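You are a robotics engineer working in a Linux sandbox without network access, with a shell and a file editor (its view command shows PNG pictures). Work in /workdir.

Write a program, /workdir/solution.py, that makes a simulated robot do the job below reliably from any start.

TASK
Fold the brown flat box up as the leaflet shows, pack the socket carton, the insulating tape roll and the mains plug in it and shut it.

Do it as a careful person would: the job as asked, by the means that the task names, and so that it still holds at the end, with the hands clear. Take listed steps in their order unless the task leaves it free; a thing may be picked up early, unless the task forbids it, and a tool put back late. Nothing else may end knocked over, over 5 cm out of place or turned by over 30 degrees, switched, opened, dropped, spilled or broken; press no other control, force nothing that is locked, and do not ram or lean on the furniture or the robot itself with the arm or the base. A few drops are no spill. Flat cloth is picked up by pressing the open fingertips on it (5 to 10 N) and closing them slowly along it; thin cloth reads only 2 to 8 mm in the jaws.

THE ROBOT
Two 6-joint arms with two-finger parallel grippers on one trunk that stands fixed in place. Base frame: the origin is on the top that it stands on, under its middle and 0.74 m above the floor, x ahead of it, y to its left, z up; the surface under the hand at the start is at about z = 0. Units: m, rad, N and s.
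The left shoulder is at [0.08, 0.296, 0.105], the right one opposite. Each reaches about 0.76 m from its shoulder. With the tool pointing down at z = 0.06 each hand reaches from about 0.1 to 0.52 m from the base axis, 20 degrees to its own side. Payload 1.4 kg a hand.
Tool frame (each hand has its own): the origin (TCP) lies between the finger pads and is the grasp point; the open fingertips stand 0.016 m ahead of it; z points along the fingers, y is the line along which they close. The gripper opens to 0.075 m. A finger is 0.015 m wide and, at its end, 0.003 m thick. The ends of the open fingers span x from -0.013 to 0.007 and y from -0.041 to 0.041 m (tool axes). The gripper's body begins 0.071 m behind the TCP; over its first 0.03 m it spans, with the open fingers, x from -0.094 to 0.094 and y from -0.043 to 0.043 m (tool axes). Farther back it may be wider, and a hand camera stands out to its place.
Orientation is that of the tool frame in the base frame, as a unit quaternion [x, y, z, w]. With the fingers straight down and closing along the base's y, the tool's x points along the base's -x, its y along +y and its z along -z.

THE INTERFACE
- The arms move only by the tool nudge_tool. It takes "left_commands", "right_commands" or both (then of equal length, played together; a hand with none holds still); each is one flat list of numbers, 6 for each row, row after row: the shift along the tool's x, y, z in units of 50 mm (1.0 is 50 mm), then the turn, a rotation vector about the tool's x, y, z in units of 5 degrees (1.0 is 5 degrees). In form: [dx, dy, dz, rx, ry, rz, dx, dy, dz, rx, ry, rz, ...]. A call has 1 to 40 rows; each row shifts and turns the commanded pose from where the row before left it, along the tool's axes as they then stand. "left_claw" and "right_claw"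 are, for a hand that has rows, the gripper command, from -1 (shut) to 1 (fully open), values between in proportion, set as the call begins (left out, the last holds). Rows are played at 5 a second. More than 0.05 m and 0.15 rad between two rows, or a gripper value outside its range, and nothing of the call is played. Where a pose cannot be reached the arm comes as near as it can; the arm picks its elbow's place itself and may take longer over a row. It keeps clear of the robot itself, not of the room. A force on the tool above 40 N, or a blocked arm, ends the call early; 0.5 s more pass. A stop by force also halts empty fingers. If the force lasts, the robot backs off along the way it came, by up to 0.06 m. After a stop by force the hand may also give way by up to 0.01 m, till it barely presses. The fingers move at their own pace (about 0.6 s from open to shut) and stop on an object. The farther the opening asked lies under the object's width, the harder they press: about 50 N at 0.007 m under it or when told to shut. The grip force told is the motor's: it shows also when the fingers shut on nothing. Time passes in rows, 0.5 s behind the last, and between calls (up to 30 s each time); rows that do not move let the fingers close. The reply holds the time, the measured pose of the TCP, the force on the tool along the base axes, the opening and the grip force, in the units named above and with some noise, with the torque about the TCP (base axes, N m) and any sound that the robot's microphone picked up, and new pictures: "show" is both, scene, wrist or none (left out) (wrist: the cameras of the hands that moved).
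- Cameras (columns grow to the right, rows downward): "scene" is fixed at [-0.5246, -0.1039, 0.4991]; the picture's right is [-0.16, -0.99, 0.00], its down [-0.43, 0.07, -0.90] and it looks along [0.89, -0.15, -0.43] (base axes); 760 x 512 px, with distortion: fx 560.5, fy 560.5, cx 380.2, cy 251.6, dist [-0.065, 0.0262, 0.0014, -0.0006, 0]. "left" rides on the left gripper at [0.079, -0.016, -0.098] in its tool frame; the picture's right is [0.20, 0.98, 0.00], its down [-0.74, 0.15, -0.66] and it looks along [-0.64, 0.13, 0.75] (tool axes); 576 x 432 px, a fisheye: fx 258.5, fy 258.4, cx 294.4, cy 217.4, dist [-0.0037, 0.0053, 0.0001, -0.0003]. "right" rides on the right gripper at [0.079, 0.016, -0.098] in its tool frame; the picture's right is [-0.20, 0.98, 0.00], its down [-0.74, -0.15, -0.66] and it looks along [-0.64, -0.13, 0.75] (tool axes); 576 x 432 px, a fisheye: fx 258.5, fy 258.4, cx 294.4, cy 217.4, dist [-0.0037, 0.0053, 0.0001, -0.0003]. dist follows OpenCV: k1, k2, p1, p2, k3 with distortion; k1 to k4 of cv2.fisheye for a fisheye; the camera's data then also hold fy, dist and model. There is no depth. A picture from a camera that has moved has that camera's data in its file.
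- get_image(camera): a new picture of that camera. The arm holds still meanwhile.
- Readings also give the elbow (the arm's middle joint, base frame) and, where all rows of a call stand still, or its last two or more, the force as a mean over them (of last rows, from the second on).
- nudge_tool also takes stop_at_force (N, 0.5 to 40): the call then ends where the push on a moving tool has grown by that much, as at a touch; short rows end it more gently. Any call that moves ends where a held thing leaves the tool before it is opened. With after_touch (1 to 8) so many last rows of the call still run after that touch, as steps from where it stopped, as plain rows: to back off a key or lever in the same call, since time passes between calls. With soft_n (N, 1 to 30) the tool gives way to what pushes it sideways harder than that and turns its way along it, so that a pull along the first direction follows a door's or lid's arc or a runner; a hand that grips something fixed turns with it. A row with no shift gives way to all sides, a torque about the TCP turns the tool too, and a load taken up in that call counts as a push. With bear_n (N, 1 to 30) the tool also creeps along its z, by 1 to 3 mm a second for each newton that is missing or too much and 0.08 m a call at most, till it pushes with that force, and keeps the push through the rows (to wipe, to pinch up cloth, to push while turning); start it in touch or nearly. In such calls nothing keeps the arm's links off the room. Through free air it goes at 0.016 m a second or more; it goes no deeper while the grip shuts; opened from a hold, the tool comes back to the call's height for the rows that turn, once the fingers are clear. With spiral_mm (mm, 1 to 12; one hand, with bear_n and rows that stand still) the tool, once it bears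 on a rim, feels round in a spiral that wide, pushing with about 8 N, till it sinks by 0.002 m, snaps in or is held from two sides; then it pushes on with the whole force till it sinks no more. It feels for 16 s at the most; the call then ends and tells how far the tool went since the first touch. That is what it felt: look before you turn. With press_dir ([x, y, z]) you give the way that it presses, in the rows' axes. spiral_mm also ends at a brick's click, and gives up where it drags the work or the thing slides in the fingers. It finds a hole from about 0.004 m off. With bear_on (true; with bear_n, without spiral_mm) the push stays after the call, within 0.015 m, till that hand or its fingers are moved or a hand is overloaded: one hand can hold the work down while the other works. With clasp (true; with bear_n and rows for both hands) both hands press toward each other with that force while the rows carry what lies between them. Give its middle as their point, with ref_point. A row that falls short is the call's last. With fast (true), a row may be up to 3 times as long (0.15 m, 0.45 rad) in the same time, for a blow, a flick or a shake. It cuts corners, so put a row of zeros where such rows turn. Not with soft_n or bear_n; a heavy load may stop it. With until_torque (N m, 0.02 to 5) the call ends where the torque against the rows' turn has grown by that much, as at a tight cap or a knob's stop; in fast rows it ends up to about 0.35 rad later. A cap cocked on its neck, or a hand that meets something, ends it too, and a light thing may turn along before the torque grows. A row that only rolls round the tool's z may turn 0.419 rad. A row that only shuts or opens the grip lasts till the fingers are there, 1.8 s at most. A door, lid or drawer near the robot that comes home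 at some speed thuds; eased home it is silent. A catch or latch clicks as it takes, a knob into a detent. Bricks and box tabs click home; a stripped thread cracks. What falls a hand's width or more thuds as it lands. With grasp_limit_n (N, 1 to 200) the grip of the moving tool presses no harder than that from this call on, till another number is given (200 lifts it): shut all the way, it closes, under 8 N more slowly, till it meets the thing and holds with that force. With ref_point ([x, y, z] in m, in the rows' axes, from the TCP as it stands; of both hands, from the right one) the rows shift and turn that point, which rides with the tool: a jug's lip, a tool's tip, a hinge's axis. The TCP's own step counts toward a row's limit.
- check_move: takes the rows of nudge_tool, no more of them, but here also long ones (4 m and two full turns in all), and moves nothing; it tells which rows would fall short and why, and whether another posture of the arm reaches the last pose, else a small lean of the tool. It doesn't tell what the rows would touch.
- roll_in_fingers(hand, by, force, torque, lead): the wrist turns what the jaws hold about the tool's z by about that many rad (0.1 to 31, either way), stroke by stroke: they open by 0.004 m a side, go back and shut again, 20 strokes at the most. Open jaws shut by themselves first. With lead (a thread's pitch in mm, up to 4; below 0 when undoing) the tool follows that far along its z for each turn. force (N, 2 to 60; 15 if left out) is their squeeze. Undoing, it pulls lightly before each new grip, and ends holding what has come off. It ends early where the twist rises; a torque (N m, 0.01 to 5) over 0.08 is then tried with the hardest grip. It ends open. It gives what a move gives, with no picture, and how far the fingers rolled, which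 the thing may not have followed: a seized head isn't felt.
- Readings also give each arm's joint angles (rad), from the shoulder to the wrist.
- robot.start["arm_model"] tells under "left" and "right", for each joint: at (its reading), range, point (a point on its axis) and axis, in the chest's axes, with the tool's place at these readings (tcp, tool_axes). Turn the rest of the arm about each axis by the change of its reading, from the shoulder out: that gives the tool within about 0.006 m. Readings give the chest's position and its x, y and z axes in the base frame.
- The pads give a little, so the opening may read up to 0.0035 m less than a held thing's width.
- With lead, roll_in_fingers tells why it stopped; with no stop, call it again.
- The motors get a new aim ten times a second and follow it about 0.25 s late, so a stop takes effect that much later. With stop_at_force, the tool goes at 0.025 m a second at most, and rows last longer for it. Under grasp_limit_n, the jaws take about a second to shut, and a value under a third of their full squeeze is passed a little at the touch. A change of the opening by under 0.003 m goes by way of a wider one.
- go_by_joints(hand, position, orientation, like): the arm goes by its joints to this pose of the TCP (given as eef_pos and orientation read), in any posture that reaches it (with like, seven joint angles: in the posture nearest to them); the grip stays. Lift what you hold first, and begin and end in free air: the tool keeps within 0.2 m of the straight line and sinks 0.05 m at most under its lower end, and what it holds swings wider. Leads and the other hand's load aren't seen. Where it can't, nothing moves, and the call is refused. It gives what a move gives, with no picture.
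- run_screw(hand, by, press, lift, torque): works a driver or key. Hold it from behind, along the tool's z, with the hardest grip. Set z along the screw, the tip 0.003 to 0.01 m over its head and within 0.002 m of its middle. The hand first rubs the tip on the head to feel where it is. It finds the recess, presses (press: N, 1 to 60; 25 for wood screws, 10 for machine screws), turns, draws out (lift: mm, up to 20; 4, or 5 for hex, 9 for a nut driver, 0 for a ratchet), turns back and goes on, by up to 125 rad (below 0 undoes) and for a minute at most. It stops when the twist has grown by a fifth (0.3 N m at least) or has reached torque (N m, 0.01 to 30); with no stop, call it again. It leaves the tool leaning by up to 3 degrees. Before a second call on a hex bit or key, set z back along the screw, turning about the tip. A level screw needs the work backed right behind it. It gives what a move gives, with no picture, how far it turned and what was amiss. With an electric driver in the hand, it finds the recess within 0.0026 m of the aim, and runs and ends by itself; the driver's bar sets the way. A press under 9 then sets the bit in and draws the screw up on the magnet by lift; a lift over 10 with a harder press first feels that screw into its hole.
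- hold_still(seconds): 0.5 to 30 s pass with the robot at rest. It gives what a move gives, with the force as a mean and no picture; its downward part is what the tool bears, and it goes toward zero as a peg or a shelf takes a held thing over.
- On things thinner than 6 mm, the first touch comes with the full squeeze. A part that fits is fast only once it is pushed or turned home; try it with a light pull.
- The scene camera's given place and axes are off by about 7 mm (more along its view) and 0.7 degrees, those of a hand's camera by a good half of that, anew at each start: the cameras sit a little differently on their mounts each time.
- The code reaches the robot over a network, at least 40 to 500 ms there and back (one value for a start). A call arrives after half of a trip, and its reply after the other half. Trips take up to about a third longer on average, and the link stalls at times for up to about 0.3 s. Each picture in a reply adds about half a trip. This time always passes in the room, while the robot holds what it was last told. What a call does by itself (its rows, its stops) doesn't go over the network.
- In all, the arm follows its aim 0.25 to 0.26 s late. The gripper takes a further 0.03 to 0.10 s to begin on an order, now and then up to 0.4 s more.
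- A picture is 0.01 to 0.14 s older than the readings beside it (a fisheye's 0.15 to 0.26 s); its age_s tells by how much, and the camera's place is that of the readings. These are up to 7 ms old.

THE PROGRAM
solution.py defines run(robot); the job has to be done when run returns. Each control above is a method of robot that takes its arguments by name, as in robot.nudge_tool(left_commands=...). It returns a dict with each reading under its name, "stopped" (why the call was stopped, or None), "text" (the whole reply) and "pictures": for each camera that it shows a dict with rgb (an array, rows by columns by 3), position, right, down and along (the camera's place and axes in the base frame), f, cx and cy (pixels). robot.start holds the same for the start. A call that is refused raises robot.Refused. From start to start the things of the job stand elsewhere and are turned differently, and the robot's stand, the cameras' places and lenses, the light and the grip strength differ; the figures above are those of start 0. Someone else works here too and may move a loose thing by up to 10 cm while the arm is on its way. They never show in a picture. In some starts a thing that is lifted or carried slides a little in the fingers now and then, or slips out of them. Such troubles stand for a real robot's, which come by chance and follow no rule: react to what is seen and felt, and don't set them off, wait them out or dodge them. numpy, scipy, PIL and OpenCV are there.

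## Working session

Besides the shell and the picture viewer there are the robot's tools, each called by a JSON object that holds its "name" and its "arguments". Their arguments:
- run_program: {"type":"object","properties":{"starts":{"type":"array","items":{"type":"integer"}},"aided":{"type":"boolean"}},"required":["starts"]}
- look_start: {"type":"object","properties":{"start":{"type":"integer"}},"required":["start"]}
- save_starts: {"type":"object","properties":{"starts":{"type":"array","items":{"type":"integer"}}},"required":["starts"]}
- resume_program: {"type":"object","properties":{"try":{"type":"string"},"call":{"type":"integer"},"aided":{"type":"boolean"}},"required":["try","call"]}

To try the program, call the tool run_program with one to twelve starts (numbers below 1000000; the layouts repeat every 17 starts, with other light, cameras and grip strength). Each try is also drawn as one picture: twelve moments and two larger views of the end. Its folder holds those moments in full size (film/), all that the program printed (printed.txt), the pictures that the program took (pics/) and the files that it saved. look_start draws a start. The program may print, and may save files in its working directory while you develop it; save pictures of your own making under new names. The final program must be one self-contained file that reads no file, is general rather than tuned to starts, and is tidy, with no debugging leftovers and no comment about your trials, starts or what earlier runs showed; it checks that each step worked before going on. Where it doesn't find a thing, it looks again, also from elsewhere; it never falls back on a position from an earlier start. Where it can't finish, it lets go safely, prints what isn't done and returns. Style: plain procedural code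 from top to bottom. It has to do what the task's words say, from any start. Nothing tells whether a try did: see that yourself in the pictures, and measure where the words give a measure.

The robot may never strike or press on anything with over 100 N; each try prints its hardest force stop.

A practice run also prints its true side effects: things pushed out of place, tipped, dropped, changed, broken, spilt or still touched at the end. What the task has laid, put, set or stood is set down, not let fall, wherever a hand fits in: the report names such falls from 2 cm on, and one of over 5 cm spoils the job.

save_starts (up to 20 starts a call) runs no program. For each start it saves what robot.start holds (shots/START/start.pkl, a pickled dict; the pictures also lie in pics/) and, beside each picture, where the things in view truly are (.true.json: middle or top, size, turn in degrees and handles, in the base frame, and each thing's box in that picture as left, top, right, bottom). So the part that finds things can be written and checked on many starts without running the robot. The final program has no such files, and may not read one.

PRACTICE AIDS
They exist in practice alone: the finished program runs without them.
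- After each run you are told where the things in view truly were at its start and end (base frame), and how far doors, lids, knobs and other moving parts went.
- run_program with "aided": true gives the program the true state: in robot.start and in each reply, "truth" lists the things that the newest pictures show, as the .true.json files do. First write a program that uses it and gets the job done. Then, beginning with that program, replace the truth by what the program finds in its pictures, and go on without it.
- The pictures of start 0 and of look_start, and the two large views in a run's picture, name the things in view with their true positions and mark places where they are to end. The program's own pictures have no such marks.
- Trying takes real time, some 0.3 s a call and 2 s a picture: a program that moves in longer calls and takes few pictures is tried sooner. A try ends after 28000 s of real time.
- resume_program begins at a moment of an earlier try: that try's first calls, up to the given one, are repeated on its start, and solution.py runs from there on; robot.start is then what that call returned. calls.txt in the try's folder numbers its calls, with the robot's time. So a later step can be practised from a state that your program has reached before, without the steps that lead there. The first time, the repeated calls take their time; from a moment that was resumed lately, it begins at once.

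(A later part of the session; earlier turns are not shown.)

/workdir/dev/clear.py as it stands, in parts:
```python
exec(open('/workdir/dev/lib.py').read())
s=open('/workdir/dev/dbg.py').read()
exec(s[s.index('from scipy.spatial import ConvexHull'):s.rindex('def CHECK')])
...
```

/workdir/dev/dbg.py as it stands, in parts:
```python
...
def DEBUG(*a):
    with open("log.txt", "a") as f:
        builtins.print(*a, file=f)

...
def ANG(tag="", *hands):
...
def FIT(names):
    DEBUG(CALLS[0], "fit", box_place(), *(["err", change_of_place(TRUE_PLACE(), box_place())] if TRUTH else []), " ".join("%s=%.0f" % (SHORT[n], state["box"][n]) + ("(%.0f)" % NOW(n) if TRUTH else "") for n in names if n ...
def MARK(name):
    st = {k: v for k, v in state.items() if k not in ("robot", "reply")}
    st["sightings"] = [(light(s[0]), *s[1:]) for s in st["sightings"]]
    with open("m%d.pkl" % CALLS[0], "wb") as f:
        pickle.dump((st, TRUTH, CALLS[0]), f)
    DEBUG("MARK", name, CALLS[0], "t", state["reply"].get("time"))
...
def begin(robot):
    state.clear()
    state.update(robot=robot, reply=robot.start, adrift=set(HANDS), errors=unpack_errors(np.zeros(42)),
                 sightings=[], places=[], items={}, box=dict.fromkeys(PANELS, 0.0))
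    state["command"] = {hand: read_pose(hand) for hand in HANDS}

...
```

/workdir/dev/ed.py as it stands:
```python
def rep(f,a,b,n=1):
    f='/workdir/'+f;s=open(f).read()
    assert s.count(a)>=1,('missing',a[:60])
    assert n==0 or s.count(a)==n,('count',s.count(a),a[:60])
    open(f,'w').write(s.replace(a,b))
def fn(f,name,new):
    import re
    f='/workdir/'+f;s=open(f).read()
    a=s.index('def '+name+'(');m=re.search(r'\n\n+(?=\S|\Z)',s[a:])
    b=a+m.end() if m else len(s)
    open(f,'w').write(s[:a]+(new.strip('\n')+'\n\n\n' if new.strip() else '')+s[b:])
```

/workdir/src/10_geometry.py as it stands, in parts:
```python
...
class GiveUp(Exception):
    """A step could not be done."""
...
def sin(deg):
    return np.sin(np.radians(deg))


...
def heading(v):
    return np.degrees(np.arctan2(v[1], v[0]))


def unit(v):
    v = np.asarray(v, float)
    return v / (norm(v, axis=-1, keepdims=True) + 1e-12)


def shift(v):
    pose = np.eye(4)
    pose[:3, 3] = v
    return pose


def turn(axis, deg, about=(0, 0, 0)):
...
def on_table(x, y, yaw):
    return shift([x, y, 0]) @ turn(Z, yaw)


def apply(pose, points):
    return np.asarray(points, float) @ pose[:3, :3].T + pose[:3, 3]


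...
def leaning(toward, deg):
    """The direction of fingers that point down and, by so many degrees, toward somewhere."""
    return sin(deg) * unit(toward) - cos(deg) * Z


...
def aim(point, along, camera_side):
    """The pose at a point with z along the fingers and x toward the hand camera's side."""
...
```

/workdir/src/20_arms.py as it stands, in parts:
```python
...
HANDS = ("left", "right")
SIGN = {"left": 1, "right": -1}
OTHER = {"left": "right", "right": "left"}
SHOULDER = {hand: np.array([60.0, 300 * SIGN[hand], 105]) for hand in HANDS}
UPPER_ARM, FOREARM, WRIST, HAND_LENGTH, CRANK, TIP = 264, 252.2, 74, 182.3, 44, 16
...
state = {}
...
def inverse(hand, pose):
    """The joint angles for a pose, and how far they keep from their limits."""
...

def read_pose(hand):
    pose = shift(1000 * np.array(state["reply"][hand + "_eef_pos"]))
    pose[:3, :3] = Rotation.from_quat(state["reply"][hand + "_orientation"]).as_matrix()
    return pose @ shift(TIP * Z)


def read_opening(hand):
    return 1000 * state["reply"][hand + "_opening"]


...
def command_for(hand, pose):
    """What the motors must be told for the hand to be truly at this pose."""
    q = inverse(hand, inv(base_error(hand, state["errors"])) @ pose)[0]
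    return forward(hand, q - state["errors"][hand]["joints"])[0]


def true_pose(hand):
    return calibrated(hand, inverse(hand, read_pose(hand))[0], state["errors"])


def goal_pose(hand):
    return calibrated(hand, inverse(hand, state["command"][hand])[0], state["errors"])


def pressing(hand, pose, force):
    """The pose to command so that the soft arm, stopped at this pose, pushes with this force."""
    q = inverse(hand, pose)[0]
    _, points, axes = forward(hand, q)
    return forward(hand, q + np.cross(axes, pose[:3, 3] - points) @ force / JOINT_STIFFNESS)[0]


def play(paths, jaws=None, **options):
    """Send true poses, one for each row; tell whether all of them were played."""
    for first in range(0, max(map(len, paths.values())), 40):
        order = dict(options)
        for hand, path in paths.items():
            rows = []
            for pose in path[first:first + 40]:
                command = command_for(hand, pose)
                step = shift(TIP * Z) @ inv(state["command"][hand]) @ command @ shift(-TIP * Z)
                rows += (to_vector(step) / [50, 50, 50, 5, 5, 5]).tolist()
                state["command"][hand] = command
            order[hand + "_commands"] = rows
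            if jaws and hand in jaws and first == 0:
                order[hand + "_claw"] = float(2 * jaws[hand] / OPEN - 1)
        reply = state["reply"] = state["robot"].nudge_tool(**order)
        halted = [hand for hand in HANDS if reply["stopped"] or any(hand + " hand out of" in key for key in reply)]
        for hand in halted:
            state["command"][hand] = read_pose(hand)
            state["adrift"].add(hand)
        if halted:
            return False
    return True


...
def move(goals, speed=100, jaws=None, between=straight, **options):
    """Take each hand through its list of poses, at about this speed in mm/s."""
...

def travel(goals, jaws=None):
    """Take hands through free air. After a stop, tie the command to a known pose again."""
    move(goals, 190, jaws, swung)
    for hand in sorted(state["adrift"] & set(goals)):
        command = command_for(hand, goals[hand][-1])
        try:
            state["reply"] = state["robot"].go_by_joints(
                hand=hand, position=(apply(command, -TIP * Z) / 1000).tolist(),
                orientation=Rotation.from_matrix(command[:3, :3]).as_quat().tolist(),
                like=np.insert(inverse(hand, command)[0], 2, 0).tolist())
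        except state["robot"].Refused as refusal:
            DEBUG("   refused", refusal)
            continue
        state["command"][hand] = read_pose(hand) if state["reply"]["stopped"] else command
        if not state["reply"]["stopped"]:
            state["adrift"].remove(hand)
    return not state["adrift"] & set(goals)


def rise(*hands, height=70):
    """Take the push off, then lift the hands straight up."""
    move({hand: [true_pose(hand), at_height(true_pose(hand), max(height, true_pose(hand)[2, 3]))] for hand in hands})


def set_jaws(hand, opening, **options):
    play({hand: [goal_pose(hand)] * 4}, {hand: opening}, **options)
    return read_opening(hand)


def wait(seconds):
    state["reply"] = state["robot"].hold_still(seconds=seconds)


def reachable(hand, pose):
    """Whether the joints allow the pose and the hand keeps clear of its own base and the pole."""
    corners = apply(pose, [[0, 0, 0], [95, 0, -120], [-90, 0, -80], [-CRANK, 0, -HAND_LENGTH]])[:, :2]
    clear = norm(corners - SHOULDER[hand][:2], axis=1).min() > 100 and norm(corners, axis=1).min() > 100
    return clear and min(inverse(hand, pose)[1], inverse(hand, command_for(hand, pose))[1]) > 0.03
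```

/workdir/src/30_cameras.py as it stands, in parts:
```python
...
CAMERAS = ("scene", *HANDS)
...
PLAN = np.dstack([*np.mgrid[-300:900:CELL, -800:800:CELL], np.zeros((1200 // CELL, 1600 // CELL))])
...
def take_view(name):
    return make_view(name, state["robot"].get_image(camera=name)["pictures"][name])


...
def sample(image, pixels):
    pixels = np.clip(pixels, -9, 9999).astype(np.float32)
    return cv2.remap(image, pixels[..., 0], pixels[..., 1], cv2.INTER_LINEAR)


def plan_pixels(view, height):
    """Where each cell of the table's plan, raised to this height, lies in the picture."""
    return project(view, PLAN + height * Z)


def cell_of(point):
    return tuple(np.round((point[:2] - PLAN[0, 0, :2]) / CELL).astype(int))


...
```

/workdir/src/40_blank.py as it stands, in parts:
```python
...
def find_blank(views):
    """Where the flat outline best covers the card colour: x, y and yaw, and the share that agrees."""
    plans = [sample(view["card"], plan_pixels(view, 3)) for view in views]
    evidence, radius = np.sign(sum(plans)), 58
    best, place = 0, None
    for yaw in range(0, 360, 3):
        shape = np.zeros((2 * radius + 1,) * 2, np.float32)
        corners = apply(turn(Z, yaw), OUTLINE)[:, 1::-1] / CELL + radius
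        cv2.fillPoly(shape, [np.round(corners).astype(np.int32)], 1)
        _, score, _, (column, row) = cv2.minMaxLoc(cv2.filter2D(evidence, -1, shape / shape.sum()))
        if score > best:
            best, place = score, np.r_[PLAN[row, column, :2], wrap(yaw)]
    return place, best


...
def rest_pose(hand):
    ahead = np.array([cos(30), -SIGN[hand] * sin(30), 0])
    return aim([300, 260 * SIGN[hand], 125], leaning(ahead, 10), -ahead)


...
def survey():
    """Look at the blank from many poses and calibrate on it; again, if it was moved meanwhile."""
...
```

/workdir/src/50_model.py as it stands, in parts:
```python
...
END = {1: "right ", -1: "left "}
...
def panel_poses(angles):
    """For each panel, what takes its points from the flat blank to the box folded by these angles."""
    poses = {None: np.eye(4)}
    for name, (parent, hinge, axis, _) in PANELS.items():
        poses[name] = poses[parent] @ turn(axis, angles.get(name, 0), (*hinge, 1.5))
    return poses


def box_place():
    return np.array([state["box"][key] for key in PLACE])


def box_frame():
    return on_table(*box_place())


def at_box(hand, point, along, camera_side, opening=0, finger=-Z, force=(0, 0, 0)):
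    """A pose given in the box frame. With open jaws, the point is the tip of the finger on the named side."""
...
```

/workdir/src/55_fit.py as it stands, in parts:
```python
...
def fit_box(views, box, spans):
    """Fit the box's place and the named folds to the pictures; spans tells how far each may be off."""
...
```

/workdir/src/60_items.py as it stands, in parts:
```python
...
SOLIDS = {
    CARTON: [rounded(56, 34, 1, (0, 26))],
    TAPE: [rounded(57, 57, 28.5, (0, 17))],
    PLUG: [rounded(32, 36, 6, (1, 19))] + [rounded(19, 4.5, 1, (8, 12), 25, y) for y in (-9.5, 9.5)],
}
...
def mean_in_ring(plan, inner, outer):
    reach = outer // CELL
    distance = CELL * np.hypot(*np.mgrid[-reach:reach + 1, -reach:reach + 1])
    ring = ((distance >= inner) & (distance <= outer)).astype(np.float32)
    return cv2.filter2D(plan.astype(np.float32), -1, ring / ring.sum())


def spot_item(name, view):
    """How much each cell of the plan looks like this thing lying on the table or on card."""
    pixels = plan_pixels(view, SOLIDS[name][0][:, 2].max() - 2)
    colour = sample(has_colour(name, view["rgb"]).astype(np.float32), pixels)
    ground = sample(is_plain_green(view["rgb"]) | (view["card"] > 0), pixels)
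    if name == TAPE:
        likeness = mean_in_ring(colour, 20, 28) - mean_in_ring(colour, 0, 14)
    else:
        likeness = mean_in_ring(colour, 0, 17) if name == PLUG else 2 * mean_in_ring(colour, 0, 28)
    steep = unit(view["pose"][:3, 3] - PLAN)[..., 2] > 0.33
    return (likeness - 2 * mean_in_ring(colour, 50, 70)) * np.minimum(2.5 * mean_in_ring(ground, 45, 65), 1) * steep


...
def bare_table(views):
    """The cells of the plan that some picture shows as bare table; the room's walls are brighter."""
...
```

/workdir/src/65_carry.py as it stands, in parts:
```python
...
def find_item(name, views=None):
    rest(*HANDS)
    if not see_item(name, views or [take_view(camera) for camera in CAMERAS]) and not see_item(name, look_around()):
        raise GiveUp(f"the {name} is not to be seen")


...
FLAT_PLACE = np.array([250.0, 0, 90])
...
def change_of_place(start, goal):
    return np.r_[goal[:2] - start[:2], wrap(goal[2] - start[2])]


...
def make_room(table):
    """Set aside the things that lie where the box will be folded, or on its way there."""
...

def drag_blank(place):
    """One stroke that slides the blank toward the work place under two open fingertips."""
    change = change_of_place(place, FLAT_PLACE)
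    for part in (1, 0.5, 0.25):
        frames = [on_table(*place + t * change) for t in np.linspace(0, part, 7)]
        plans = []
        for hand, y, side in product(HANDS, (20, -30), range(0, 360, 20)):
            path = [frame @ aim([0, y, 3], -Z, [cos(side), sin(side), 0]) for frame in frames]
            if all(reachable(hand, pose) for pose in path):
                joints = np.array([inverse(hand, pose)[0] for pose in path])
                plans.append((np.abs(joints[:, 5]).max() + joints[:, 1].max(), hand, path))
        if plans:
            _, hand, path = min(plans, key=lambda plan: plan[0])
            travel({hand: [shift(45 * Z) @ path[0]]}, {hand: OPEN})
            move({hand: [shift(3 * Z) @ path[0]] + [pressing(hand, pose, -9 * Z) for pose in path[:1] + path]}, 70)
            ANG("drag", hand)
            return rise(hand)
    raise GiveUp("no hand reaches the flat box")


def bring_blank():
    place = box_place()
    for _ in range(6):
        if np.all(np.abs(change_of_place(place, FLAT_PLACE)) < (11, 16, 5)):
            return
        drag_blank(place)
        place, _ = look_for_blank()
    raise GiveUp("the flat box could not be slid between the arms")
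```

```bash
cd /workdir && cd dev && python3 - <<'E'
from ed import *
rep('src/40_blank.py','''    plans = [sample(view["card"], plan_pixels(view, 3)) for view in views]
    evidence, radius = np.sign(sum(plans)), 58''','''    plans = [sample(view["card"], plan_pixels(view, 3)) * np.maximum(steepness(view) - 0.35, 0)**2 for view in views]
    evidence, radius = np.sign(sum(plans)).astype(np.float32), 58''')
rep('src/30_cameras.py','def cell_of(','''def steepness(view):
    return unit(view["pose"][:3, 3] - PLAN)[..., 2]


def cell_of(''')
rep('src/60_items.py','''    steep = unit(view["pose"][:3, 3] - PLAN)[..., 2] > 0.33
    return (likeness - 2 * mean_in_ring(colour, 50, 70)) * np.minimum(2.5 * mean_in_ring(ground, 45, 65), 1) * steep''',
'''    likeness -= 2 * mean_in_ring(colour, 50, 70)
    return likeness * np.minimum(2.5 * mean_in_ring(ground, 45, 65), 1) * (steepness(view) > 0.33)''')
rep('src/20_arms.py','def read_pose(hand):','''def ask(control, **arguments):
    """Use one of the robot's controls; keep its readings and count the clicks that it heard."""
    reply = getattr(state["robot"], control)(**arguments)
    state["reply"] = {**state["reply"], **reply}
    state["clicks"] += str(reply.get("heard")).count("click")
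    return reply


def read_pose(hand):''')
rep('src/20_arms.py','reply = state["reply"] = state["robot"].nudge_tool(**order)','reply = ask("nudge_tool", **order)')
rep('src/20_arms.py','state["reply"] = state["robot"].hold_still(seconds=seconds)','ask("hold_still", seconds=seconds)')
rep('src/30_cameras.py','state["robot"].get_image(camera=name)','ask("get_image", camera=name)')
fn('src/20_arms.py','travel','''
def travel(goals, jaws=None):
    """Take hands through free air. After a stop, tie the command to a known pose again."""
    move(goals, 190, jaws, swung)
    for hand in sorted(state["adrift"] & set(goals)):
        command = command_for(hand, goals[hand][-1])
        try:
            reply = ask("go_by_joints", hand=hand, position=(apply(command, -TIP * Z) / 1000).tolist(),
                        orientation=Rotation.from_matrix(command[:3, :3]).as_quat().tolist(),
                        like=np.insert(inverse(hand, command)[0], 2, 0).tolist())
        except state["robot"].Refused as refusal:
            DEBUG("   refused", refusal)
            continue
        state["command"][hand] = read_pose(hand) if reply["stopped"] else command
        if not reply["stopped"]:
            state["adrift"].remove(hand)
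    return not state["adrift"] & set(goals)


def catch_up(goals):
    """Add to the command what the soft arms still lag behind these poses along the table."""
    for _ in range(2):
        lags = {hand: (pose - true_pose(hand))[:3, 3] * (1, 1, 0) for hand, pose in goals.items()}
        if 3 < max(map(norm, lags.values())) < 40:
            move({hand: [shift(lag) @ goal_pose(hand)] * 2 for hand, lag in lags.items()}, 60)
''')
fn('src/20_arms.py','reachable','''
def reachable(hand, pose):
    """Whether the joints allow the pose and the arm keeps clear of its own base and the pole."""
    corners = apply(pose, [[0, 0, 0], [95, 0, -120], [-90, 0, -80], [-CRANK, 0, -HAND_LENGTH]])[:, :2]
    arm = np.linspace(SHOULDER[hand][:2], corners[-1], 12)
    clear = min(norm(corners - arm[0], axis=1).min(), norm(corners, axis=1).min(), norm(arm, axis=1).min() + 20) > 100
    return clear and inverse(hand, pose)[1] > 0.03 and inverse(hand, command_for(hand, pose))[1] > 0.03
''')
fn('src/65_carry.py','drag_blank','''
def drag_blank(place):
    """One stroke that slides the blank toward the work place under a fingertip of each hand."""
    change = change_of_place(place, FLAT_PLACE)
    change /= np.ceil((abs(change[2]) + 1) / 50)
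    frames = [on_table(*place + part * change) for part in np.linspace(0, 1, 7)]
    paths, strokes = {}, {}
    for hand in HANDS:
        spot = apply(turn(Z, -place[2] - change[2] / 2), [0, 80 * SIGN[hand], 4])
        for lean, camera_side in product((25, 38, 12, 0), (-X, SIGN[hand] * Y - X)):
            path = [aim(apply(frame, spot), leaning(-SIGN[hand] * Y, lean), camera_side) for frame in frames]
            if hand not in paths and all(reachable(hand, pose) for pose in path):
                paths[hand] = path
        if hand not in paths:
            raise GiveUp("the hands do not reach the flat box")
        path = paths[hand]
        strokes[hand] = [shift(3 * Z) @ path[0], pressing(hand, path[0], -6 * Z)]
        strokes[hand] += [pressing(hand, b, 4 * unit((b - a)[:3, 3]) - 6 * Z) for a, b in zip(path, path[1:])]
    travel({hand: [shift(45 * Z) @ paths[hand][0]] for hand in HANDS}, dict.fromkeys(HANDS, 0))
    move(strokes, 70)
    ANG("drag", *HANDS)
    catch_up({hand: paths[hand][-1] for hand in HANDS})
    rise(*HANDS)
''')
rep('dev/dbg.py','sightings=[],','clicks=0, sightings=[],')
E
cd .. && cat >> src/55_fit.py <<'E'
def see_box(folds=None, cameras=CAMERAS):
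    """Bring the box's place and the named folds up to date from new pictures."""
    views = [take_view(camera) for camera in cameras]
    before = box_place()
    state["box"] = fit_box(views, state["box"], {**(folds or {}), "x": 10, "y": 10, "yaw": 4})
    if np.any(np.abs(box_place() - before) > (9, 9, 3.5)):
        state["box"] = fit_box(views, state["box"], {"x": 100, "y": 100, "yaw": 35})
        state["box"] = fit_box(views, state["box"], {"x": 10, "y": 10, "yaw": 4, **(folds or {})})
    FIT(folds or ())


def look_pose(hand):
    """Upright over the box, with the hand camera looking down on it."""
    return aim([state["box"]["x"] - 25, state["box"]["y"] + 85 * SIGN[hand], 120], leaning(X, 3), -X)


def look(folds=None):
    travel({hand: [look_pose(hand)] * 3 for hand in HANDS}, dict.fromkeys(HANDS, 0))
    see_box(folds)


E
cat > src/70_tray.py <<'E'
# ---------------------------------------------------------------- sides and ears
# The box lies with its lid toward the robot, so each end of it faces one arm.

HAND_AT = {1: "left", -1: "right"}


def hold_down(hand, point, along, camera_side, force):
    point = np.array(point, float)
    travel({hand: [at_box(hand, point + 70 * Z, along, camera_side)]}, {hand: 0})
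    move({hand: [at_box(hand, point + 2 * Z, along, camera_side),
                 at_box(hand, point, along, camera_side, force=-force * Z)]}, 60)


def at_side(end, angle, out, above, force=(0, 0, 0), push=0):
    """The lower fingertip so far out from a side's crease and above its underside."""
    name = END[end] + "side"
    panel = panel_poses({name: angle})[name]
    along = leaning(-end * X, np.interp(angle, [60, 140], [68, 45]))
    return at_box(HAND_AT[end], apply(panel, [end * (91.5 + out), 0, above]), along, Y, 34,
                  force=np.multiply(force, (-end, 1, 1)) + push * panel[:3, 2])


def fold_side(end, attempt):
    """Push on a flat side's edge and lift it by friction; then get under it and bend it well past upright."""
    hand, name, push = HAND_AT[end], END[end] + "side", 15 + 2 * attempt
    travel({hand: [at_side(end, 0, 60, 70)]}, {hand: 34})
    hold_down(OTHER[hand], [-15 * end, 0, 4], leaning(end * X, 25), Y, push + 7)
    move({hand: [at_side(end, 0, 56, 6)]})
    if state["box"][name] < 15 or attempt % 2:
        move({hand: [at_side(end, 0, 52, 2.7, (0, 0, -2.5)), at_side(end, 0, 45.5, 2.7, (2, 0, -2)),
                     at_side(end, 0, 45.5, 2.7, (push, 0, -2))]}, 40)
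        ANG("push", hand)
        move({hand: [at_side(end, angle, 45.5, 2, force) for angle, force in
                     ((10, (push, 0, 2)), (25, (0.9 * push, 0, 2)), (45, (6, 0, 0)), (60, (3, 0, 0)))]}, 60)
        ANG("lift", hand)
        move({hand: [at_side(end, 45, 45.5, 2), at_side(end, 30, 58, 2), at_side(end, 0, 52, 6)]}, 60)
    move({hand: [at_side(end, 0, 36, 5)] + [at_side(end, angle, 35, -1.5, push=force) for angle, force in
                                            ((30, 0), (60, 3), (90, 3), (115, 4), (144, 7))]}, 60)
    ANG("top", hand)
    wait(25)
    move({hand: [at_side(end, angle, 35, -2) for angle in np.linspace(140, 55, 6)]}, 60)
    rise(*HANDS)
    state["box"][name] = 84
    look({name: 90})
    return state["box"][name] > 68


def at_ear(end, way, angle, behind, push=0):
    """The fingertips behind an ear; way is -1 for the front ear and 1 for the back ear."""
    name = END[end] + ("front ear" if way < 0 else "back ear")
    panel = panel_poses({name: angle, END[end] + "side": 90})[name]
    along = [-end * np.interp(angle, [20, 90, 150], [0.9, 0.3, 0]), -way * 0.22 * sin(angle), -1]
    return at_box(HAND_AT[end], apply(panel, [end * 100, way * 100, -behind]), along, end * X, force=push * panel[:3, 2])


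def fold_ears(end, attempt):
    """Sweep each ear of one side round to the side itself; it springs back to a right angle."""
    hand = HAND_AT[end]
    ears = {-1: END[end] + "front ear", 1: END[end] + "back ear"}
    travel({hand: [shift(65 * Z) @ at_ear(end, -1, 0, 20)]}, {hand: 0})
    hold_down(OTHER[hand], [-35 * end, 0, 4], leaning(end * X, 35), Y, 14)
    for way, name in ears.items():
        if state["box"][name] < 70:
            start = at_ear(end, way, 0, 20)
            travel({hand: [shift(65 * Z) @ start]})
            move({hand: [start] + [at_ear(end, way, angle, 6, 3) for angle in (25, 50, 75, 100, 120, 145, 172)]}, 70)
            ANG("ear", hand)
            way_back = [at_ear(end, way, angle, 8) for angle in (145, 120, 95, 75)]
            move({hand: way_back + [shift(65 * Z) @ way_back[-1]]})
            state["box"][name] = 86
    rise(*HANDS)
    look({**dict.fromkeys(ears.values(), 90), END[end] + "side": 12})
    return all(state["box"][name] >= 70 for name in ears.values())


def slide_box(hand, grip, goal):
    """Slide the box to a place with a hand that holds it; grip is the hand's pose in the box frame."""
    change = change_of_place(box_place(), np.array(goal))
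    path = [on_table(*box_place() + part * change) @ shift(Z) @ grip for part in np.linspace(0, 1, 7)]
    move({hand: path}, 70)
    catch_up({hand: path[-1]})
    frame = true_pose(hand) @ inv(grip)
    state["box"].update(x=frame[0, 3], y=frame[1, 3], yaw=heading(frame[:3, 0]))


def turn_box(goal, attempt):
    """Take the box by an upright side and slide it to a place."""
    if np.any(np.abs(change_of_place(box_place(), np.array(goal))) > (15, 20, 7)):
        grip = aim([94, 25, 20], leaning(-X, 3), Y)
        travel({"left": [box_frame() @ shift(55 * Z) @ grip], "right": [rest_pose("right")]}, {"left": 40})
        move({"left": [box_frame() @ grip]})
        if set_jaws("left", 0) > 0.8:
            slide_box("left", grip, goal)
        ANG("slid", "left")
        set_jaws("left", 40)
        rise("left", height=90)
        look()
    return np.all(np.abs(change_of_place(box_place(), np.array(goal))) <= (15, 20, 7))


# ---------------------------------------------------------------- the front wall
# From here on the front wall faces the right arm and the lid the left arm.

FRONT = ("front wall", "wall top", "inner wall")


def at_front(angles, out, above, lean, force=(0, 0, 0), push=0, opening=34, finger=-Y):
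    """A right fingertip at the inner wall, so far out from its crease and above its underside."""
    panel = panel_poses(dict(zip(FRONT, angles)))["inner wall"]
    return at_box("right", apply(panel, [0, -113.5 - out, above]), leaning(Y, lean), -X, opening, finger,
                  force + push * panel[:3, 2])


def at_floor(y, z, force=0):
    return at_box("left", [-12, y, z], leaning(-Y, 42), -X, force=-force * Z)


def raise_front(push):
    """Lift the flat inner wall's edge by friction; then get under it and crease the front wall."""
    flat = (0, 0, 0)
    travel({"right": [at_front(flat, 55, 50, 68)], "left": [at_floor(-82, 75)]}, {"right": 34, "left": 0})
    move({"right": [at_front(flat, 53, 6, 68)], "left": [at_floor(-82, 6), at_floor(-82, 4, push + 7)]}, 60)
    move({"right": [at_front(flat, 49, 2.7, 68, (0, 0, -2.5)), at_front(flat, 42.5, 2.7, 68, (0, 2, -2)),
                    at_front(flat, 42.5, 2.7, 68, (0, push - 1, -2))]}, 40)
    ANG("push", "right")
    move({"right": [at_front((0, 5, 5), 42.5, 2, 68, (0, push, 2)), at_front((0, 16, 12), 42.5, 2, 70, (0, push, 2.5)),
                    at_front((0, 40, 15), 42.5, 2, 74, (0, 12, 0))]}, 60)
    ANG("lift", "right")
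    move({"right": [at_front((0, 20, 5), 42.5, 2, 68), at_front((0, 12, 0), 55, 2, 68), at_front(flat, 52, 5, 68)]}, 60)
    rise("left", height=20)
    move({"left": [at_floor(32, 20), at_floor(32, 6), at_floor(32, 4, 22)]})
    move({"right": [at_front(flat, 14, 3, 68, (0, 2, 0))] + [
        at_front(angles, 14, -1, 67, push=force) for angles, force in
        (((8, 15, 8), 5), ((25, 15, 8), 6), ((45, 20, 12), 4), ((68, 20, 12), 4))]}, 60)
    ANG("68", "right")
    move({"right": [at_front((angle, 15, 8), 14, -3, 65) for angle in (45, 20)] + [at_front(flat, 75, 15, 50)]}, 80)
    ANG("rel", "right")


def at_wall(z, opening=0, force=0):
    """The right hand upright astride the front wall, with the outer finger at the wall's outside."""
    return at_box("right", [0, -63, z], -Z, -X, max(opening, 10), -Y, -force * Z)


def roll_front():
    """Push the front wall up, draw the inner wall down over the ears and squeeze it home."""
    move({"right": [at_front((15, 14, 7), 45, -10, 32, opening=54, finger=Y)]}, 80, {"right": 54})
    for angles, lean, push in (((30, 18, 9), 32, 1), ((55, 20, 10), 28, 3), ((76, 22, 11), 20, 3), ((88, 30, 14), 14, 4),
                               ((88, 52, 20), 8, 6), ((84, 72, 28), 4, 7), ((85, 82, 42), 0, 7)):
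        move({"right": [at_front(angles, 33, -2, lean, push=push, opening=54, finger=Y)]}, 60)
        ANG(str(angles), "right")
    for opening, z, force in ((42, 22, 7), (36, 16, 8), (30, 11, 6), (25, 7, 3), (0, 7, 0), (0, 7, 0)):
        move({"right": [at_wall(z, opening, force)] * 4}, 40, {"right": opening})
        ANG("roll", "right")
    home = 6 < read_opening("right") < 11
    if home:
        move({"right": [at_wall(6, force=12)]}, 40)
        set_jaws("right", 12)
    move({"right": [true_pose("right")]})
    set_jaws("right", 24 if home else 60)
    ANG("open", "right")
    rise("right", height=70 if home else 110)
    return home


def press_tabs():
    """Press on the wall's top till both tabs have clicked into the floor."""
    for x in (0, 40, -40):
        above = at_box("right", [x, -56, 62], -Z, -X)
        move({"right": [above] * 4}, jaws={"right": 0})
        move({"right": [at_box("right", [x, -56, 49], -Z, -X, force=-force * Z) for force in (0, 12, 24, 24)]}, 40)
        ANG("press", "right")
        rise("right", height=62)
        if state["clicks"] >= 2:
            break


def fold_front(attempt):
    if state["box"]["front wall"] < 12:
        raise_front(15 + 2 * min(attempt, 2))
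    else:
        travel({"right": [at_box("right", [0, -200, 110], leaning(Y, 32), -X)], "left": [at_floor(32, 100)]})
        move({"left": [at_floor(32, 6), at_floor(32, 4, 22)]}, 60)
    MARK("raised")
    state["clicks"] = 0
    if state["box"]["front wall"] > 78 or roll_front():
        press_tabs()
    rise(*HANDS, height=100)
    locked = state["clicks"] >= 2
    state["box"].update(zip(FRONT, (90, 84, 95) if locked else (50, 45, 30)))
    look(None if locked else dict.fromkeys(FRONT, 60))
    return locked


E
cat > dev/e3.py <<'E'
def repeat(step, *arguments):
    MARK(step.__name__ + str(arguments))
    for attempt in range(3):
        if step(*arguments, attempt):
            return
    raise GiveUp(step.__name__)

def prepare(attempt):
    views = survey()
    for name in SOLIDS:
        find_item(name, views)
    make_room(bare_table(views))
    bring_blank()
    survey()
    return True

def main():
    steps = [(prepare,), (fold_side, 1), (fold_side, -1), (fold_ears, 1), (fold_ears, -1), (turn_box, (280, -38, 0)), (fold_front,)]
    for i in range(state.get("step", 0), len(steps)):
        state["step"] = i
        repeat(*steps[i])
    state["step"] = len(steps); MARK("end")
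E
./mk dev/e3.py && echo ok
```

```text
ok
```

{"name": "run_program", "arguments": {"starts": [0,8], "aided": true}}

```text
start 0: the program ran to its end; ended at 170 s after 110 calls; force stops 0; side effects: none; picture: runs/049_start0/film.png
truly, at the start (base frame, m): brown flat box middle [0.294, -0.321, 0.002], turned -137.0 degrees; socket carton middle [0.055, -0.102, 0.013], turned 111.0 degrees; brown flat box inside top [0.295, -0.322, 0.003], turned -137.0 degrees; insulating tape roll middle [0.526, -0.588, 0.009], turned 90.0 degrees; mains plug middle [0.586, -0.346, 0.01], turned 153.0 degrees; brown flat box left back ear middle [0.435, -0.304, 0.002], turned to 0.0 degrees (shut 90.0, open 0.0); brown flat box left side middle [0.378, -0.243, 0.002], turned to 0.0 degrees (shut 90.0, open 0.0); brown flat box back wall middle [0.352, -0.382, 0.002], turned to -0.0 degrees (shut 90.0, open 0.0); brown flat box left lid wing middle [0.483, -0.372, 0.002], turned to 0.0 degrees (shut 90.0, open 0.0); brown flat box left front ear middle [0.319, -0.18, 0.002], turned to -0.0 degrees (shut 90.0, open 0.0); brown flat box lid middle [0.405, -0.44, 0.002], turned to -0.0 degrees (shut 90.0, open 0.0); brown flat box front wall middle [0.237, -0.259, 0.002], turned to -0.0 degrees (shut 90.0, open 0.0); brown flat box wall top middle [0.219, -0.24, 0.002], turned to -0.0 degrees (shut 90.0, open 0.0); brown flat box lid flap middle [0.456, -0.495, 0.002], turned to 0.0 degrees (shut 90.0, open 0.0); brown flat box right back ear middle [0.268, -0.46, 0.002], turned to 0.0 degrees (shut 90.0, open 0.0); brown flat box inner wall middle [0.202, -0.221, 0.002], turned to 0.0 degrees (shut 90.0, open 0.0)
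truly, at the end (base frame, m): brown flat box middle [0.259, 0.002, 0.002], turned 101.0 degrees; socket carton middle [0.215, 0.343, 0.013], turned 142.0 degrees; brown flat box inside top [0.257, 0.002, 0.003], turned 101.0 degrees; insulating tape roll middle [0.526, -0.588, 0.009], turned 90.0 degrees; mains plug middle [0.586, -0.346, 0.01], turned 153.0 degrees; brown flat box right front ear middle [0.323, 0.131, 0.002], turned to 0.2 degrees (shut 90.0, open 0.0); brown flat box left side middle [0.281, -0.11, 0.002], turned to 0.4 degrees (shut 90.0, open 0.0); brown flat box right side middle [0.238, 0.115, 0.002], turned to 0.3 degrees (shut 90.0, open 0.0); brown flat box left front ear middle [0.366, -0.093, 0.002], turned to 0.2 degrees (shut 90.0, open 0.0); brown flat box left back ear middle [0.198, -0.125, 0.002], turned to 0.6 degrees (shut 90.0, open 0.0); brown flat box right back ear middle [0.155, 0.099, 0.002], turned to 0.3 degrees (shut 90.0, open 0.0); brown flat box left lid wing middle [0.116, -0.13, 0.002], turned to 0.1 degrees (shut 90.0, open 0.0); brown flat box front wall middle [0.342, 0.018, 0.002], turned to 0.0 degrees (shut 90.0, open 0.0); brown flat box wall top middle [0.367, 0.023, 0.002], turned to 0.3 degrees (shut 90.0, open 0.0); brown flat box inner wall middle [0.392, 0.028, 0.002], turned to 0.2 degrees (shut 90.0, open 0.0); brown flat box back wall middle [0.176, -0.013, 0.002], turned to 0.0 degrees (shut 90.0, open 0.0)
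truly, parts that move: brown flat box left back ear turns from 90 (shut) to 0 (open) degrees: 0 at the start, 0 to 0.6 on the way, 0.6 at the end; brown flat box left side turns from 90 (shut) to 0 (open) degrees: 0 at the start, 0 to 0.4 on the way, 0.4 at the end; brown flat box back wall turns from 90 (shut) to 0 (open) degrees: -0 at the start, -0 to 0.1 on the way, 0 at the end; brown flat box left lid wing turns from 90 (shut) to 0 (open) degrees: 0 at the start, 0 to 0.1 on the way, 0.1 at the end; brown flat box left front ear turns from 90 (shut) to 0 (open) degrees: -0 at the start, -0 to 0.2 on the way, 0.2 at the end; brown flat box lid turns from 90 (shut) to 0 (open) degrees: -0 at the start, -0 to -0 on the way, -0 at the end; brown flat box front wall turns from 90 (shut) to 0 (open) degrees: -0 at the start, -0 to 0.2 on the way, 0 at the end; brown flat box wall top turns from 90 (shut) to 0 (open) degrees: -0 at the start, -0 to 0.5 on the way, 0.3 at the end

start 8: the program ran to its end; ended at 130 s after 63 calls; force stops 0; side effects: none; picture: runs/049_start8/film.png
truly, at the start (base frame, m): brown flat box middle [0.198, -0.221, 0.002], turned 85.0 degrees; brown flat box inside top [0.196, -0.221, 0.003], turned 85.0 degrees; insulating tape roll middle [0.13, 0.139, 0.009], turned 46.0 degrees; mains plug middle [0.203, -0.016, 0.01], turned -123.0 degrees; brown flat box inner wall middle [0.333, -0.233, 0.002], turned to 0.0 degrees (shut 90.0, open 0.0); brown flat box wall top middle [0.308, -0.231, 0.002], turned to -0.0 degrees (shut 90.0, open 0.0); brown flat box left front ear middle [0.274, -0.342, 0.002], turned to -0.0 degrees (shut 90.0, open 0.0); brown flat box front wall middle [0.282, -0.229,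 0.002], turned to -0.0 degrees (shut 90.0, open 0.0); brown flat box right front ear middle [0.294, -0.115, 0.002], turned to -0.0 degrees (shut 90.0, open 0.0); brown flat box left side middle [0.188, -0.335, 0.002], turned to 0.0 degrees (shut 90.0, open 0.0); brown flat box right side middle [0.208, -0.108, 0.002], turned to 0.0 degrees (shut 90.0, open 0.0); brown flat box left back ear middle [0.105, -0.327, 0.002], turned to 0.0 degrees (shut 90.0, open 0.0); brown flat box back wall middle [0.114, -0.214, 0.002], turned to -0.0 degrees (shut 90.0, open 0.0); brown flat box right back ear middle [0.125, -0.1, 0.002], turned to 0.0 degrees (shut 90.0, open 0.0); brown flat box lid middle [0.035, -0.207, 0.002], turned to -0.0 degrees (shut 90.0, open 0.0); brown flat box left lid wing middle [0.023, -0.31, 0.002], turned to 0.0 degrees (shut 90.0, open 0.0)
truly, at the end (base frame, m): brown flat box middle [0.198, -0.221, 0.002], turned 85.0 degrees; socket carton middle [0.142, -0.53, 0.013], turned -156.0 degrees; brown flat box inside top [0.196, -0.221, 0.003], turned 85.0 degrees; insulating tape roll middle [0.222, 0.337, 0.009], turned 109.0 degrees; mains plug middle [0.315, 0.333, 0.01], turned -40.0 degrees; brown flat box wall top middle [0.308, -0.231, 0.002], turned to -0.0 degrees (shut 90.0, open 0.0); brown flat box front wall middle [0.282, -0.229, 0.002], turned to -0.0 degrees (shut 90.0, open 0.0); brown flat box inner wall middle [0.333, -0.233, 0.002], turned to 0.0 degrees (shut 90.0, open 0.0); brown flat box left front ear middle [0.274, -0.342, 0.002], turned to -0.0 degrees (shut 90.0, open 0.0); brown flat box left side middle [0.188, -0.335, 0.002], turned to 0.0 degrees (shut 90.0, open 0.0); brown flat box right front ear middle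 [0.294, -0.115, 0.002], turned to -0.0 degrees (shut 90.0, open 0.0); brown flat box right side middle [0.208, -0.108, 0.002], turned to 0.0 degrees (shut 90.0, open 0.0); brown flat box back wall middle [0.114, -0.214, 0.002], turned to -0.0 degrees (shut 90.0, open 0.0); brown flat box left back ear middle [0.105, -0.327, 0.002], turned to 0.0 degrees (shut 90.0, open 0.0); brown flat box right back ear middle [0.125, -0.1, 0.002], turned to 0.0 degrees (shut 90.0, open 0.0); brown flat box lid middle [0.035, -0.207, 0.002], turned to -0.0 degrees (shut 90.0, open 0.0)
truly, parts that move: brown flat box inner wall turns from 90 (shut) to 0 (open) degrees: 0 at the start, 0 to 0 on the way, 0 at the end; brown flat box wall top turns from 90 (shut) to 0 (open) degrees: -0 at the start, -0 to -0 on the way, -0 at the end; brown flat box left front ear turns from 90 (shut) to 0 (open) degrees: -0 at the start, -0 to -0 on the way, -0 at the end; brown flat box front wall turns from 90 (shut) to 0 (open) degrees: -0 at the start, -0 to -0 on the way, -0 at the end; brown flat box right front ear turns from 90 (shut) to 0 (open) degrees: -0 at the start, -0 to -0 on the way, -0 at the end; brown flat box left side turns from 90 (shut) to 0 (open) degrees: 0 at the start, 0 to 0 on the way, 0 at the end; brown flat box right side turns from 90 (shut) to 0 (open) degrees: 0 at the start, 0 to 0 on the way, 0 at the end; brown flat box left back ear turns from 90 (shut) to 0 (open) degrees: 0 at the start, 0 to 0 on the way, 0 at the end
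```

```bash
cd /workdir && ./lg | grep -v "^calib\|  item\|~" | cut -c1-150
```

```text
== 049_start0
MARK prepare() 0 t 0.0
blank [ 315. -320. -138.] 0.92 [ 294. -321. -137.]
blank [ 320. -320. -138.] 0.91 [ 294. -321. -137.]
survey 18 views llllllrrrrrrrrrslr
gauge [-17.7  -8.8  -1.9]
carry socket carton left [  45.  -103.5    4. ] [ 0.  0. -1.] [220. 338.   4.] 56
  held 55.0
58 drag l[-139 -118 1.8] F[2 5 6] o0.0 r[2 -50 3.6] F[-3 5 5] o0.0 |  off [  1.  82. -28.] 
blank [ 280. -245. -168.] 0.86 [ 276.1 -245.7 -167.9]
67 drag l[-174 -167 1.5] F[4 3 5] o0.0 r[-42 -86 3.7] F[-2 4 3] o0.0 |  off [ -1. 150. -51.] 
blank [ 275. -180.  171.] 0.83 [ 274.3 -178.6  170.1]
76 drag l[-219 -224 1.5] F[2 3 5] o0.0 r[-79 -154 2.4] F[1 5 4] o0.0 |  off [ -9. 219. -76.] 
blank [ 270. -110.  144.] 0.89 [ 267.5 -110.4  144.1]
85 drag l[-239 -261 1.4] F[5 -4 4] o0.0 r[-106 -174 2.9] F[-2 2 3] o0.0 |  off [-16. 261. -93.] 
blank [260. -70. 129.] 0.96 [259.9 -69.1 128.1]
94 drag l[-269 -307 1.6] F[5 -2 6] o0.0 r[-129 -229 3.6] F[-6 3 5] o0.0 |  off [ -23.  313. -114.] 
blank [255. -15. 108.] 0.86 [253.6 -16.8 107.1]
103 drag l[-259 -324 1.7] F[3 -3 4] o0.0 r[-142 -214 3.7] F[-2 4 4] o0.0 |  off [ -23.  325. -121.] 
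blank [250.  -5.  99.] 0.83 [252.   -5.8  99.1]
Traceback (most recent call last):
  File "solution.py", line 1267, in run
    main()
  File "solution.py", line 1291, in main
    repeat(*steps[i])
  File "solution.py", line 1274, in repeat
    if step(*arguments, attempt):
  File "solution.py", line 1283, in prepare
    bring_blank()
  File "solution.py", line 961, in bring_blank
    raise GiveUp("the flat box could not be slid between the arms")
<run_path>.GiveUp: the flat box could not be slid between the arms

== 049_start8
MARK prepare() 0 t 0.0
blank [ 195. -235.   84.] 0.82 [ 198. -221.   85.]
blank [ 195. -235.   84.] 0.83 [ 198. -221.   85.]
survey 14 views lllllrrrrrrslr
gauge [ 0.8 -3.5 -0.2]
carry tape roll left [128.5 138.5   4. ] [-0. -0. -1.] [220. 338.   4.] 57
  held 55.4
carry mains plug left [205. -13.   4.] [-0. -0. -1.] [310. 338.   4.] 36
  held 35.1
Traceback (most recent call last):
  File "solution.py", line 1267, in run
    main()
  File "solution.py", line 1291, in main
    repeat(*steps[i])
  File "solution.py", line 1274, in repeat
    if step(*arguments, attempt):
  File "solution.py", line 1283, in prepare
    bring_blank()
  File "solution.py", line 959, in bring_blank
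    drag_blank(place)
  File "solution.py", line 943, in drag_blank
    raise GiveUp("the hands do not reach the flat box")
<run_path>.GiveUp: the hands do not reach the flat box
```

```bash
cd /workdir && cd dev && python3 - <<'E'
from ed import *
fn('src/65_carry.py','drag_blank','''
def drag_path(hand, frames):
    """Poses of a fingertip that rides on the blank through these frames, on the hand's own side of it."""
    for ahead, lean, camera_side in product((0, 50, 100), (25, 38, 12, 0), (-X, SIGN[hand] * Y - X)):
        spot = frames[3][:3, :3].T @ [ahead, 80 * SIGN[hand], 4]
        path = [aim(apply(frame, spot), leaning(-SIGN[hand] * Y, lean), camera_side) for frame in frames]
        if all(reachable(hand, pose) for pose in path):
            return path
    raise GiveUp("the hands do not reach the flat box")


def drag_blank(place):
    """One stroke that slides the blank toward the work place. It is overlong, since fingertips creep on card."""
    change = 1.25 * change_of_place(place, FLAT_PLACE)
    change /= max(1, abs(change[2]) / 55, norm(change[:2]) / 220)
    frames = [on_table(*place + part * change) for part in np.linspace(0, 1, 7)]
    paths, strokes = {hand: drag_path(hand, frames) for hand in HANDS}, {}
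    for hand, path in paths.items():
        strokes[hand] = [shift(3 * Z) @ path[0], pressing(hand, path[0], -9 * Z)]
        strokes[hand] += [pressing(hand, b, 7 * unit((b - a)[:3, 3]) - 9 * Z) for a, b in zip(path, path[1:])]
    travel({hand: [shift(45 * Z) @ paths[hand][0]] for hand in HANDS}, dict.fromkeys(HANDS, 0))
    move(strokes, 70)
    DEBUG("drag", change)
    rise(*HANDS)
''')
rep('src/65_carry.py','''    for _ in range(6):
        if np.all''','''    for _ in range(12):
        if np.all''')
E
cd .. && ./mk dev/e3.py && echo ok
```

```text
ok
```

{"name": "run_program", "arguments": {"starts": [0,8], "aided": true}}

```text
start 0: the program ran to its end; ended at 395 s after 197 calls; force stops 0; side effects: none; picture: runs/050_start0/film.png
truly, at the start (base frame, m): brown flat box middle [0.294, -0.321, 0.002], turned -137.0 degrees; socket carton middle [0.055, -0.102, 0.013], turned 111.0 degrees; brown flat box inside top [0.295, -0.322, 0.003], turned -137.0 degrees; insulating tape roll middle [0.526, -0.588, 0.009], turned 90.0 degrees; mains plug middle [0.586, -0.346, 0.01], turned 153.0 degrees; brown flat box left back ear middle [0.435, -0.304, 0.002], turned to 0.0 degrees (shut 90.0, open 0.0); brown flat box left side middle [0.378, -0.243, 0.002], turned to 0.0 degrees (shut 90.0, open 0.0); brown flat box back wall middle [0.352, -0.382, 0.002], turned to -0.0 degrees (shut 90.0, open 0.0); brown flat box left lid wing middle [0.483, -0.372, 0.002], turned to 0.0 degrees (shut 90.0, open 0.0); brown flat box left front ear middle [0.319, -0.18, 0.002], turned to -0.0 degrees (shut 90.0, open 0.0); brown flat box lid middle [0.405, -0.44, 0.002], turned to -0.0 degrees (shut 90.0, open 0.0); brown flat box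 front wall middle [0.237, -0.259, 0.002], turned to -0.0 degrees (shut 90.0, open 0.0); brown flat box wall top middle [0.219, -0.24, 0.002], turned to -0.0 degrees (shut 90.0, open 0.0); brown flat box lid flap middle [0.456, -0.495, 0.002], turned to 0.0 degrees (shut 90.0, open 0.0); brown flat box right back ear middle [0.268, -0.46, 0.002], turned to 0.0 degrees (shut 90.0, open 0.0); brown flat box inner wall middle [0.202, -0.221, 0.002], turned to 0.0 degrees (shut 90.0, open 0.0)
truly, at the end (base frame, m): brown flat box middle [0.299, -0.092, 0.002], turned 120.0 degrees; socket carton middle [0.217, 0.343, 0.013], turned 142.0 degrees; brown flat box inside top [0.297, -0.093, 0.003], turned 120.0 degrees; insulating tape roll middle [0.526, -0.588, 0.009], turned 90.0 degrees; mains plug middle [0.586, -0.346, 0.01], turned 153.0 degrees; brown flat box left front ear middle [0.421, -0.131, 0.024], turned to -1.0 degrees (shut 90.0, open 0.0); brown flat box right front ear middle [0.316, -0.004, 0.028], turned to 88.2 degrees (shut 90.0, open 0.0); brown flat box inner wall middle [0.416, -0.024, 0.002], turned to 0.1 degrees (shut 90.0, open 0.0); brown flat box wall top middle [0.394, -0.037, 0.002], turned to -0.1 degrees (shut 90.0, open 0.0); brown flat box front wall middle [0.372, -0.05, 0.002], turned to -0.0 degrees (shut 90.0, open 0.0); brown flat box left side middle [0.346, -0.174, 0.024], turned to 80.7 degrees (shut 90.0, open 0.0); brown flat box right side middle [0.251, -0.009, 0.024], turned to 80.8 degrees (shut 90.0, open 0.0); brown flat box left back ear middle [0.274, -0.217, 0.024], turned to -1.2 degrees (shut 90.0, open 0.0); leaflet middle [0.649, -0.126, 0.133], turned -60.0 degrees; brown flat box back wall middle [0.226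, -0.134, 0.002], turned to 0.0 degrees (shut 90.0, open 0.0); brown flat box right back ear middle [0.179, -0.052, 0.024], turned to 1.3 degrees (shut 90.0, open 0.0)
truly, parts that move: brown flat box left back ear turns from 90 (shut) to 0 (open) degrees: 0 at the start, -5.7 to 0.9 on the way, -1.2 at the end; brown flat box left side turns from 90 (shut) to 0 (open) degrees: 0 at the start, 0 to 137.2 on the way, 80.7 at the end; brown flat box back wall turns from 90 (shut) to 0 (open) degrees: -0 at the start, -0.1 to 0.2 on the way, 0 at the end; brown flat box left lid wing turns from 90 (shut) to 0 (open) degrees: 0 at the start, 0 to 0.1 on the way, 0.1 at the end; brown flat box left front ear turns from 90 (shut) to 0 (open) degrees: -0 at the start, -5.7 to 0.2 on the way, -1 at the end; brown flat box lid turns from 90 (shut) to 0 (open) degrees: -0 at the start, -0.1 to -0 on the way, -0 at the end; brown flat box front wall turns from 90 (shut) to 0 (open) degrees: -0 at the start, -0.5 to 0.2 on the way, -0 at the end; brown flat box wall top turns from 90 (shut) to 0 (open) degrees: -0 at the start, -0.1 to 1.1 on the way, -0.1 at the end

start 8: the program ran to its end; ended at 495 s after 205 calls; force stops 0; side effects: none; picture: runs/050_start8/film.png
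truly, at the start (base frame, m): brown flat box middle [0.198, -0.221, 0.002], turned 85.0 degrees; brown flat box inside top [0.196, -0.221, 0.003], turned 85.0 degrees; insulating tape roll middle [0.13, 0.139, 0.009], turned 46.0 degrees; mains plug middle [0.203, -0.016, 0.01], turned -123.0 degrees; brown flat box inner wall middle [0.333, -0.233, 0.002], turned to 0.0 degrees (shut 90.0, open 0.0); brown flat box wall top middle [0.308, -0.231, 0.002], turned to -0.0 degrees (shut 90.0, open 0.0); brown flat box left front ear middle [0.274, -0.342, 0.002], turned to -0.0 degrees (shut 90.0, open 0.0); brown flat box front wall middle [0.282, -0.229, 0.002], turned to -0.0 degrees (shut 90.0, open 0.0); brown flat box right front ear middle [0.294, -0.115, 0.002], turned to -0.0 degrees (shut 90.0, open 0.0); brown flat box left side middle [0.188, -0.335, 0.002], turned to 0.0 degrees (shut 90.0, open 0.0); brown flat box right side middle [0.208, -0.108, 0.002], turned to 0.0 degrees (shut 90.0, open 0.0); brown flat box left back ear middle [0.105, -0.327, 0.002], turned to 0.0 degrees (shut 90.0, open 0.0); brown flat box back wall middle [0.114, -0.214, 0.002], turned to -0.0 degrees (shut 90.0, open 0.0); brown flat box right back ear middle [0.125, -0.1, 0.002], turned to 0.0 degrees (shut 90.0, open 0.0); brown flat box lid middle [0.035, -0.207, 0.002], turned to -0.0 degrees (shut 90.0, open 0.0); brown flat box left lid wing middle [0.023, -0.31, 0.002], turned to 0.0 degrees (shut 90.0, open 0.0)
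truly, at the end (base frame, m): brown flat box middle [0.259, 0.007, 0.002], turned 88.0 degrees; socket carton middle [0.142, -0.53, 0.013], turned -156.0 degrees; brown flat box inside top [0.257, 0.007, 0.003], turned 88.0 degrees; insulating tape roll middle [0.221, 0.338, 0.009], turned 38.0 degrees; mains plug middle [0.317, 0.334, 0.01], turned -42.0 degrees; brown flat box right back ear middle [0.203, 0.078, 0.027], turned to 90.9 degrees (shut 90.0, open 0.0); brown flat box right side middle [0.262, 0.101, 0.024], turned to 82.3 degrees (shut 90.0, open 0.0); brown flat box left side middle [0.255, -0.091, 0.023], turned to 74.3 degrees (shut 90.0, open 0.0); brown flat box left back ear middle [0.172, -0.088, 0.023], turned to -0.8 degrees (shut 90.0, open 0.0); brown flat box left front ear middle [0.314, -0.065, 0.031], turned to 90.2 degrees (shut 90.0, open 0.0); brown flat box right front ear middle [0.329, 0.073, 0.027], turned to 70.2 degrees (shut 90.0, open 0.0); brown flat box back wall middle [0.174, 0.01, 0.002], turned to -0.0 degrees (shut 90.0, open 0.0); brown flat box front wall middle [0.343, 0.004, 0.002], turned to 1.1 degrees (shut 90.0, open 0.0); brown flat box right lid wing middle [0.096, 0.116, 0.002], turned to 0.1 degrees (shut 90.0, open 0.0); brown flat box left lid wing middle [0.089, -0.091, 0.002], turned to 0.0 degrees (shut 90.0, open 0.0); brown flat box wall top middle [0.369, 0.003, 0.002], turned to -0.0 degrees (shut 90.0, open 0.0)
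truly, parts that move: brown flat box inner wall turns from 90 (shut) to 0 (open) degrees: 0 at the start, 0 to 0 on the way, -0 at the end; brown flat box wall top turns from 90 (shut) to 0 (open) degrees: -0 at the start, -0 to -0 on the way, -0 at the end; brown flat box left front ear turns from 90 (shut) to 0 (open) degrees: -0 at the start, -6.5 to 172 on the way, 90.2 at the end; brown flat box front wall turns from 90 (shut) to 0 (open) degrees: -0 at the start, -0 to 1.2 on the way, 1.1 at the end; brown flat box right front ear turns from 90 (shut) to 0 (open) degrees: -0 at the start, -6.4 to 172 on the way, 70.2 at the end; brown flat box left side turns from 90 (shut) to 0 (open) degrees: 0 at the start, 0 to 137.6 on the way, 74.3 at the end; brown flat box right side turns from 90 (shut) to 0 (open) degrees: 0 at the start, 0 to 137.5 on the way, 82.3 at the end; brown flat box left back ear turns from 90 (shut) to 0 (open) degrees: 0 at the start, -6.5 to 0.2 on the way, -0.8 at the end
```

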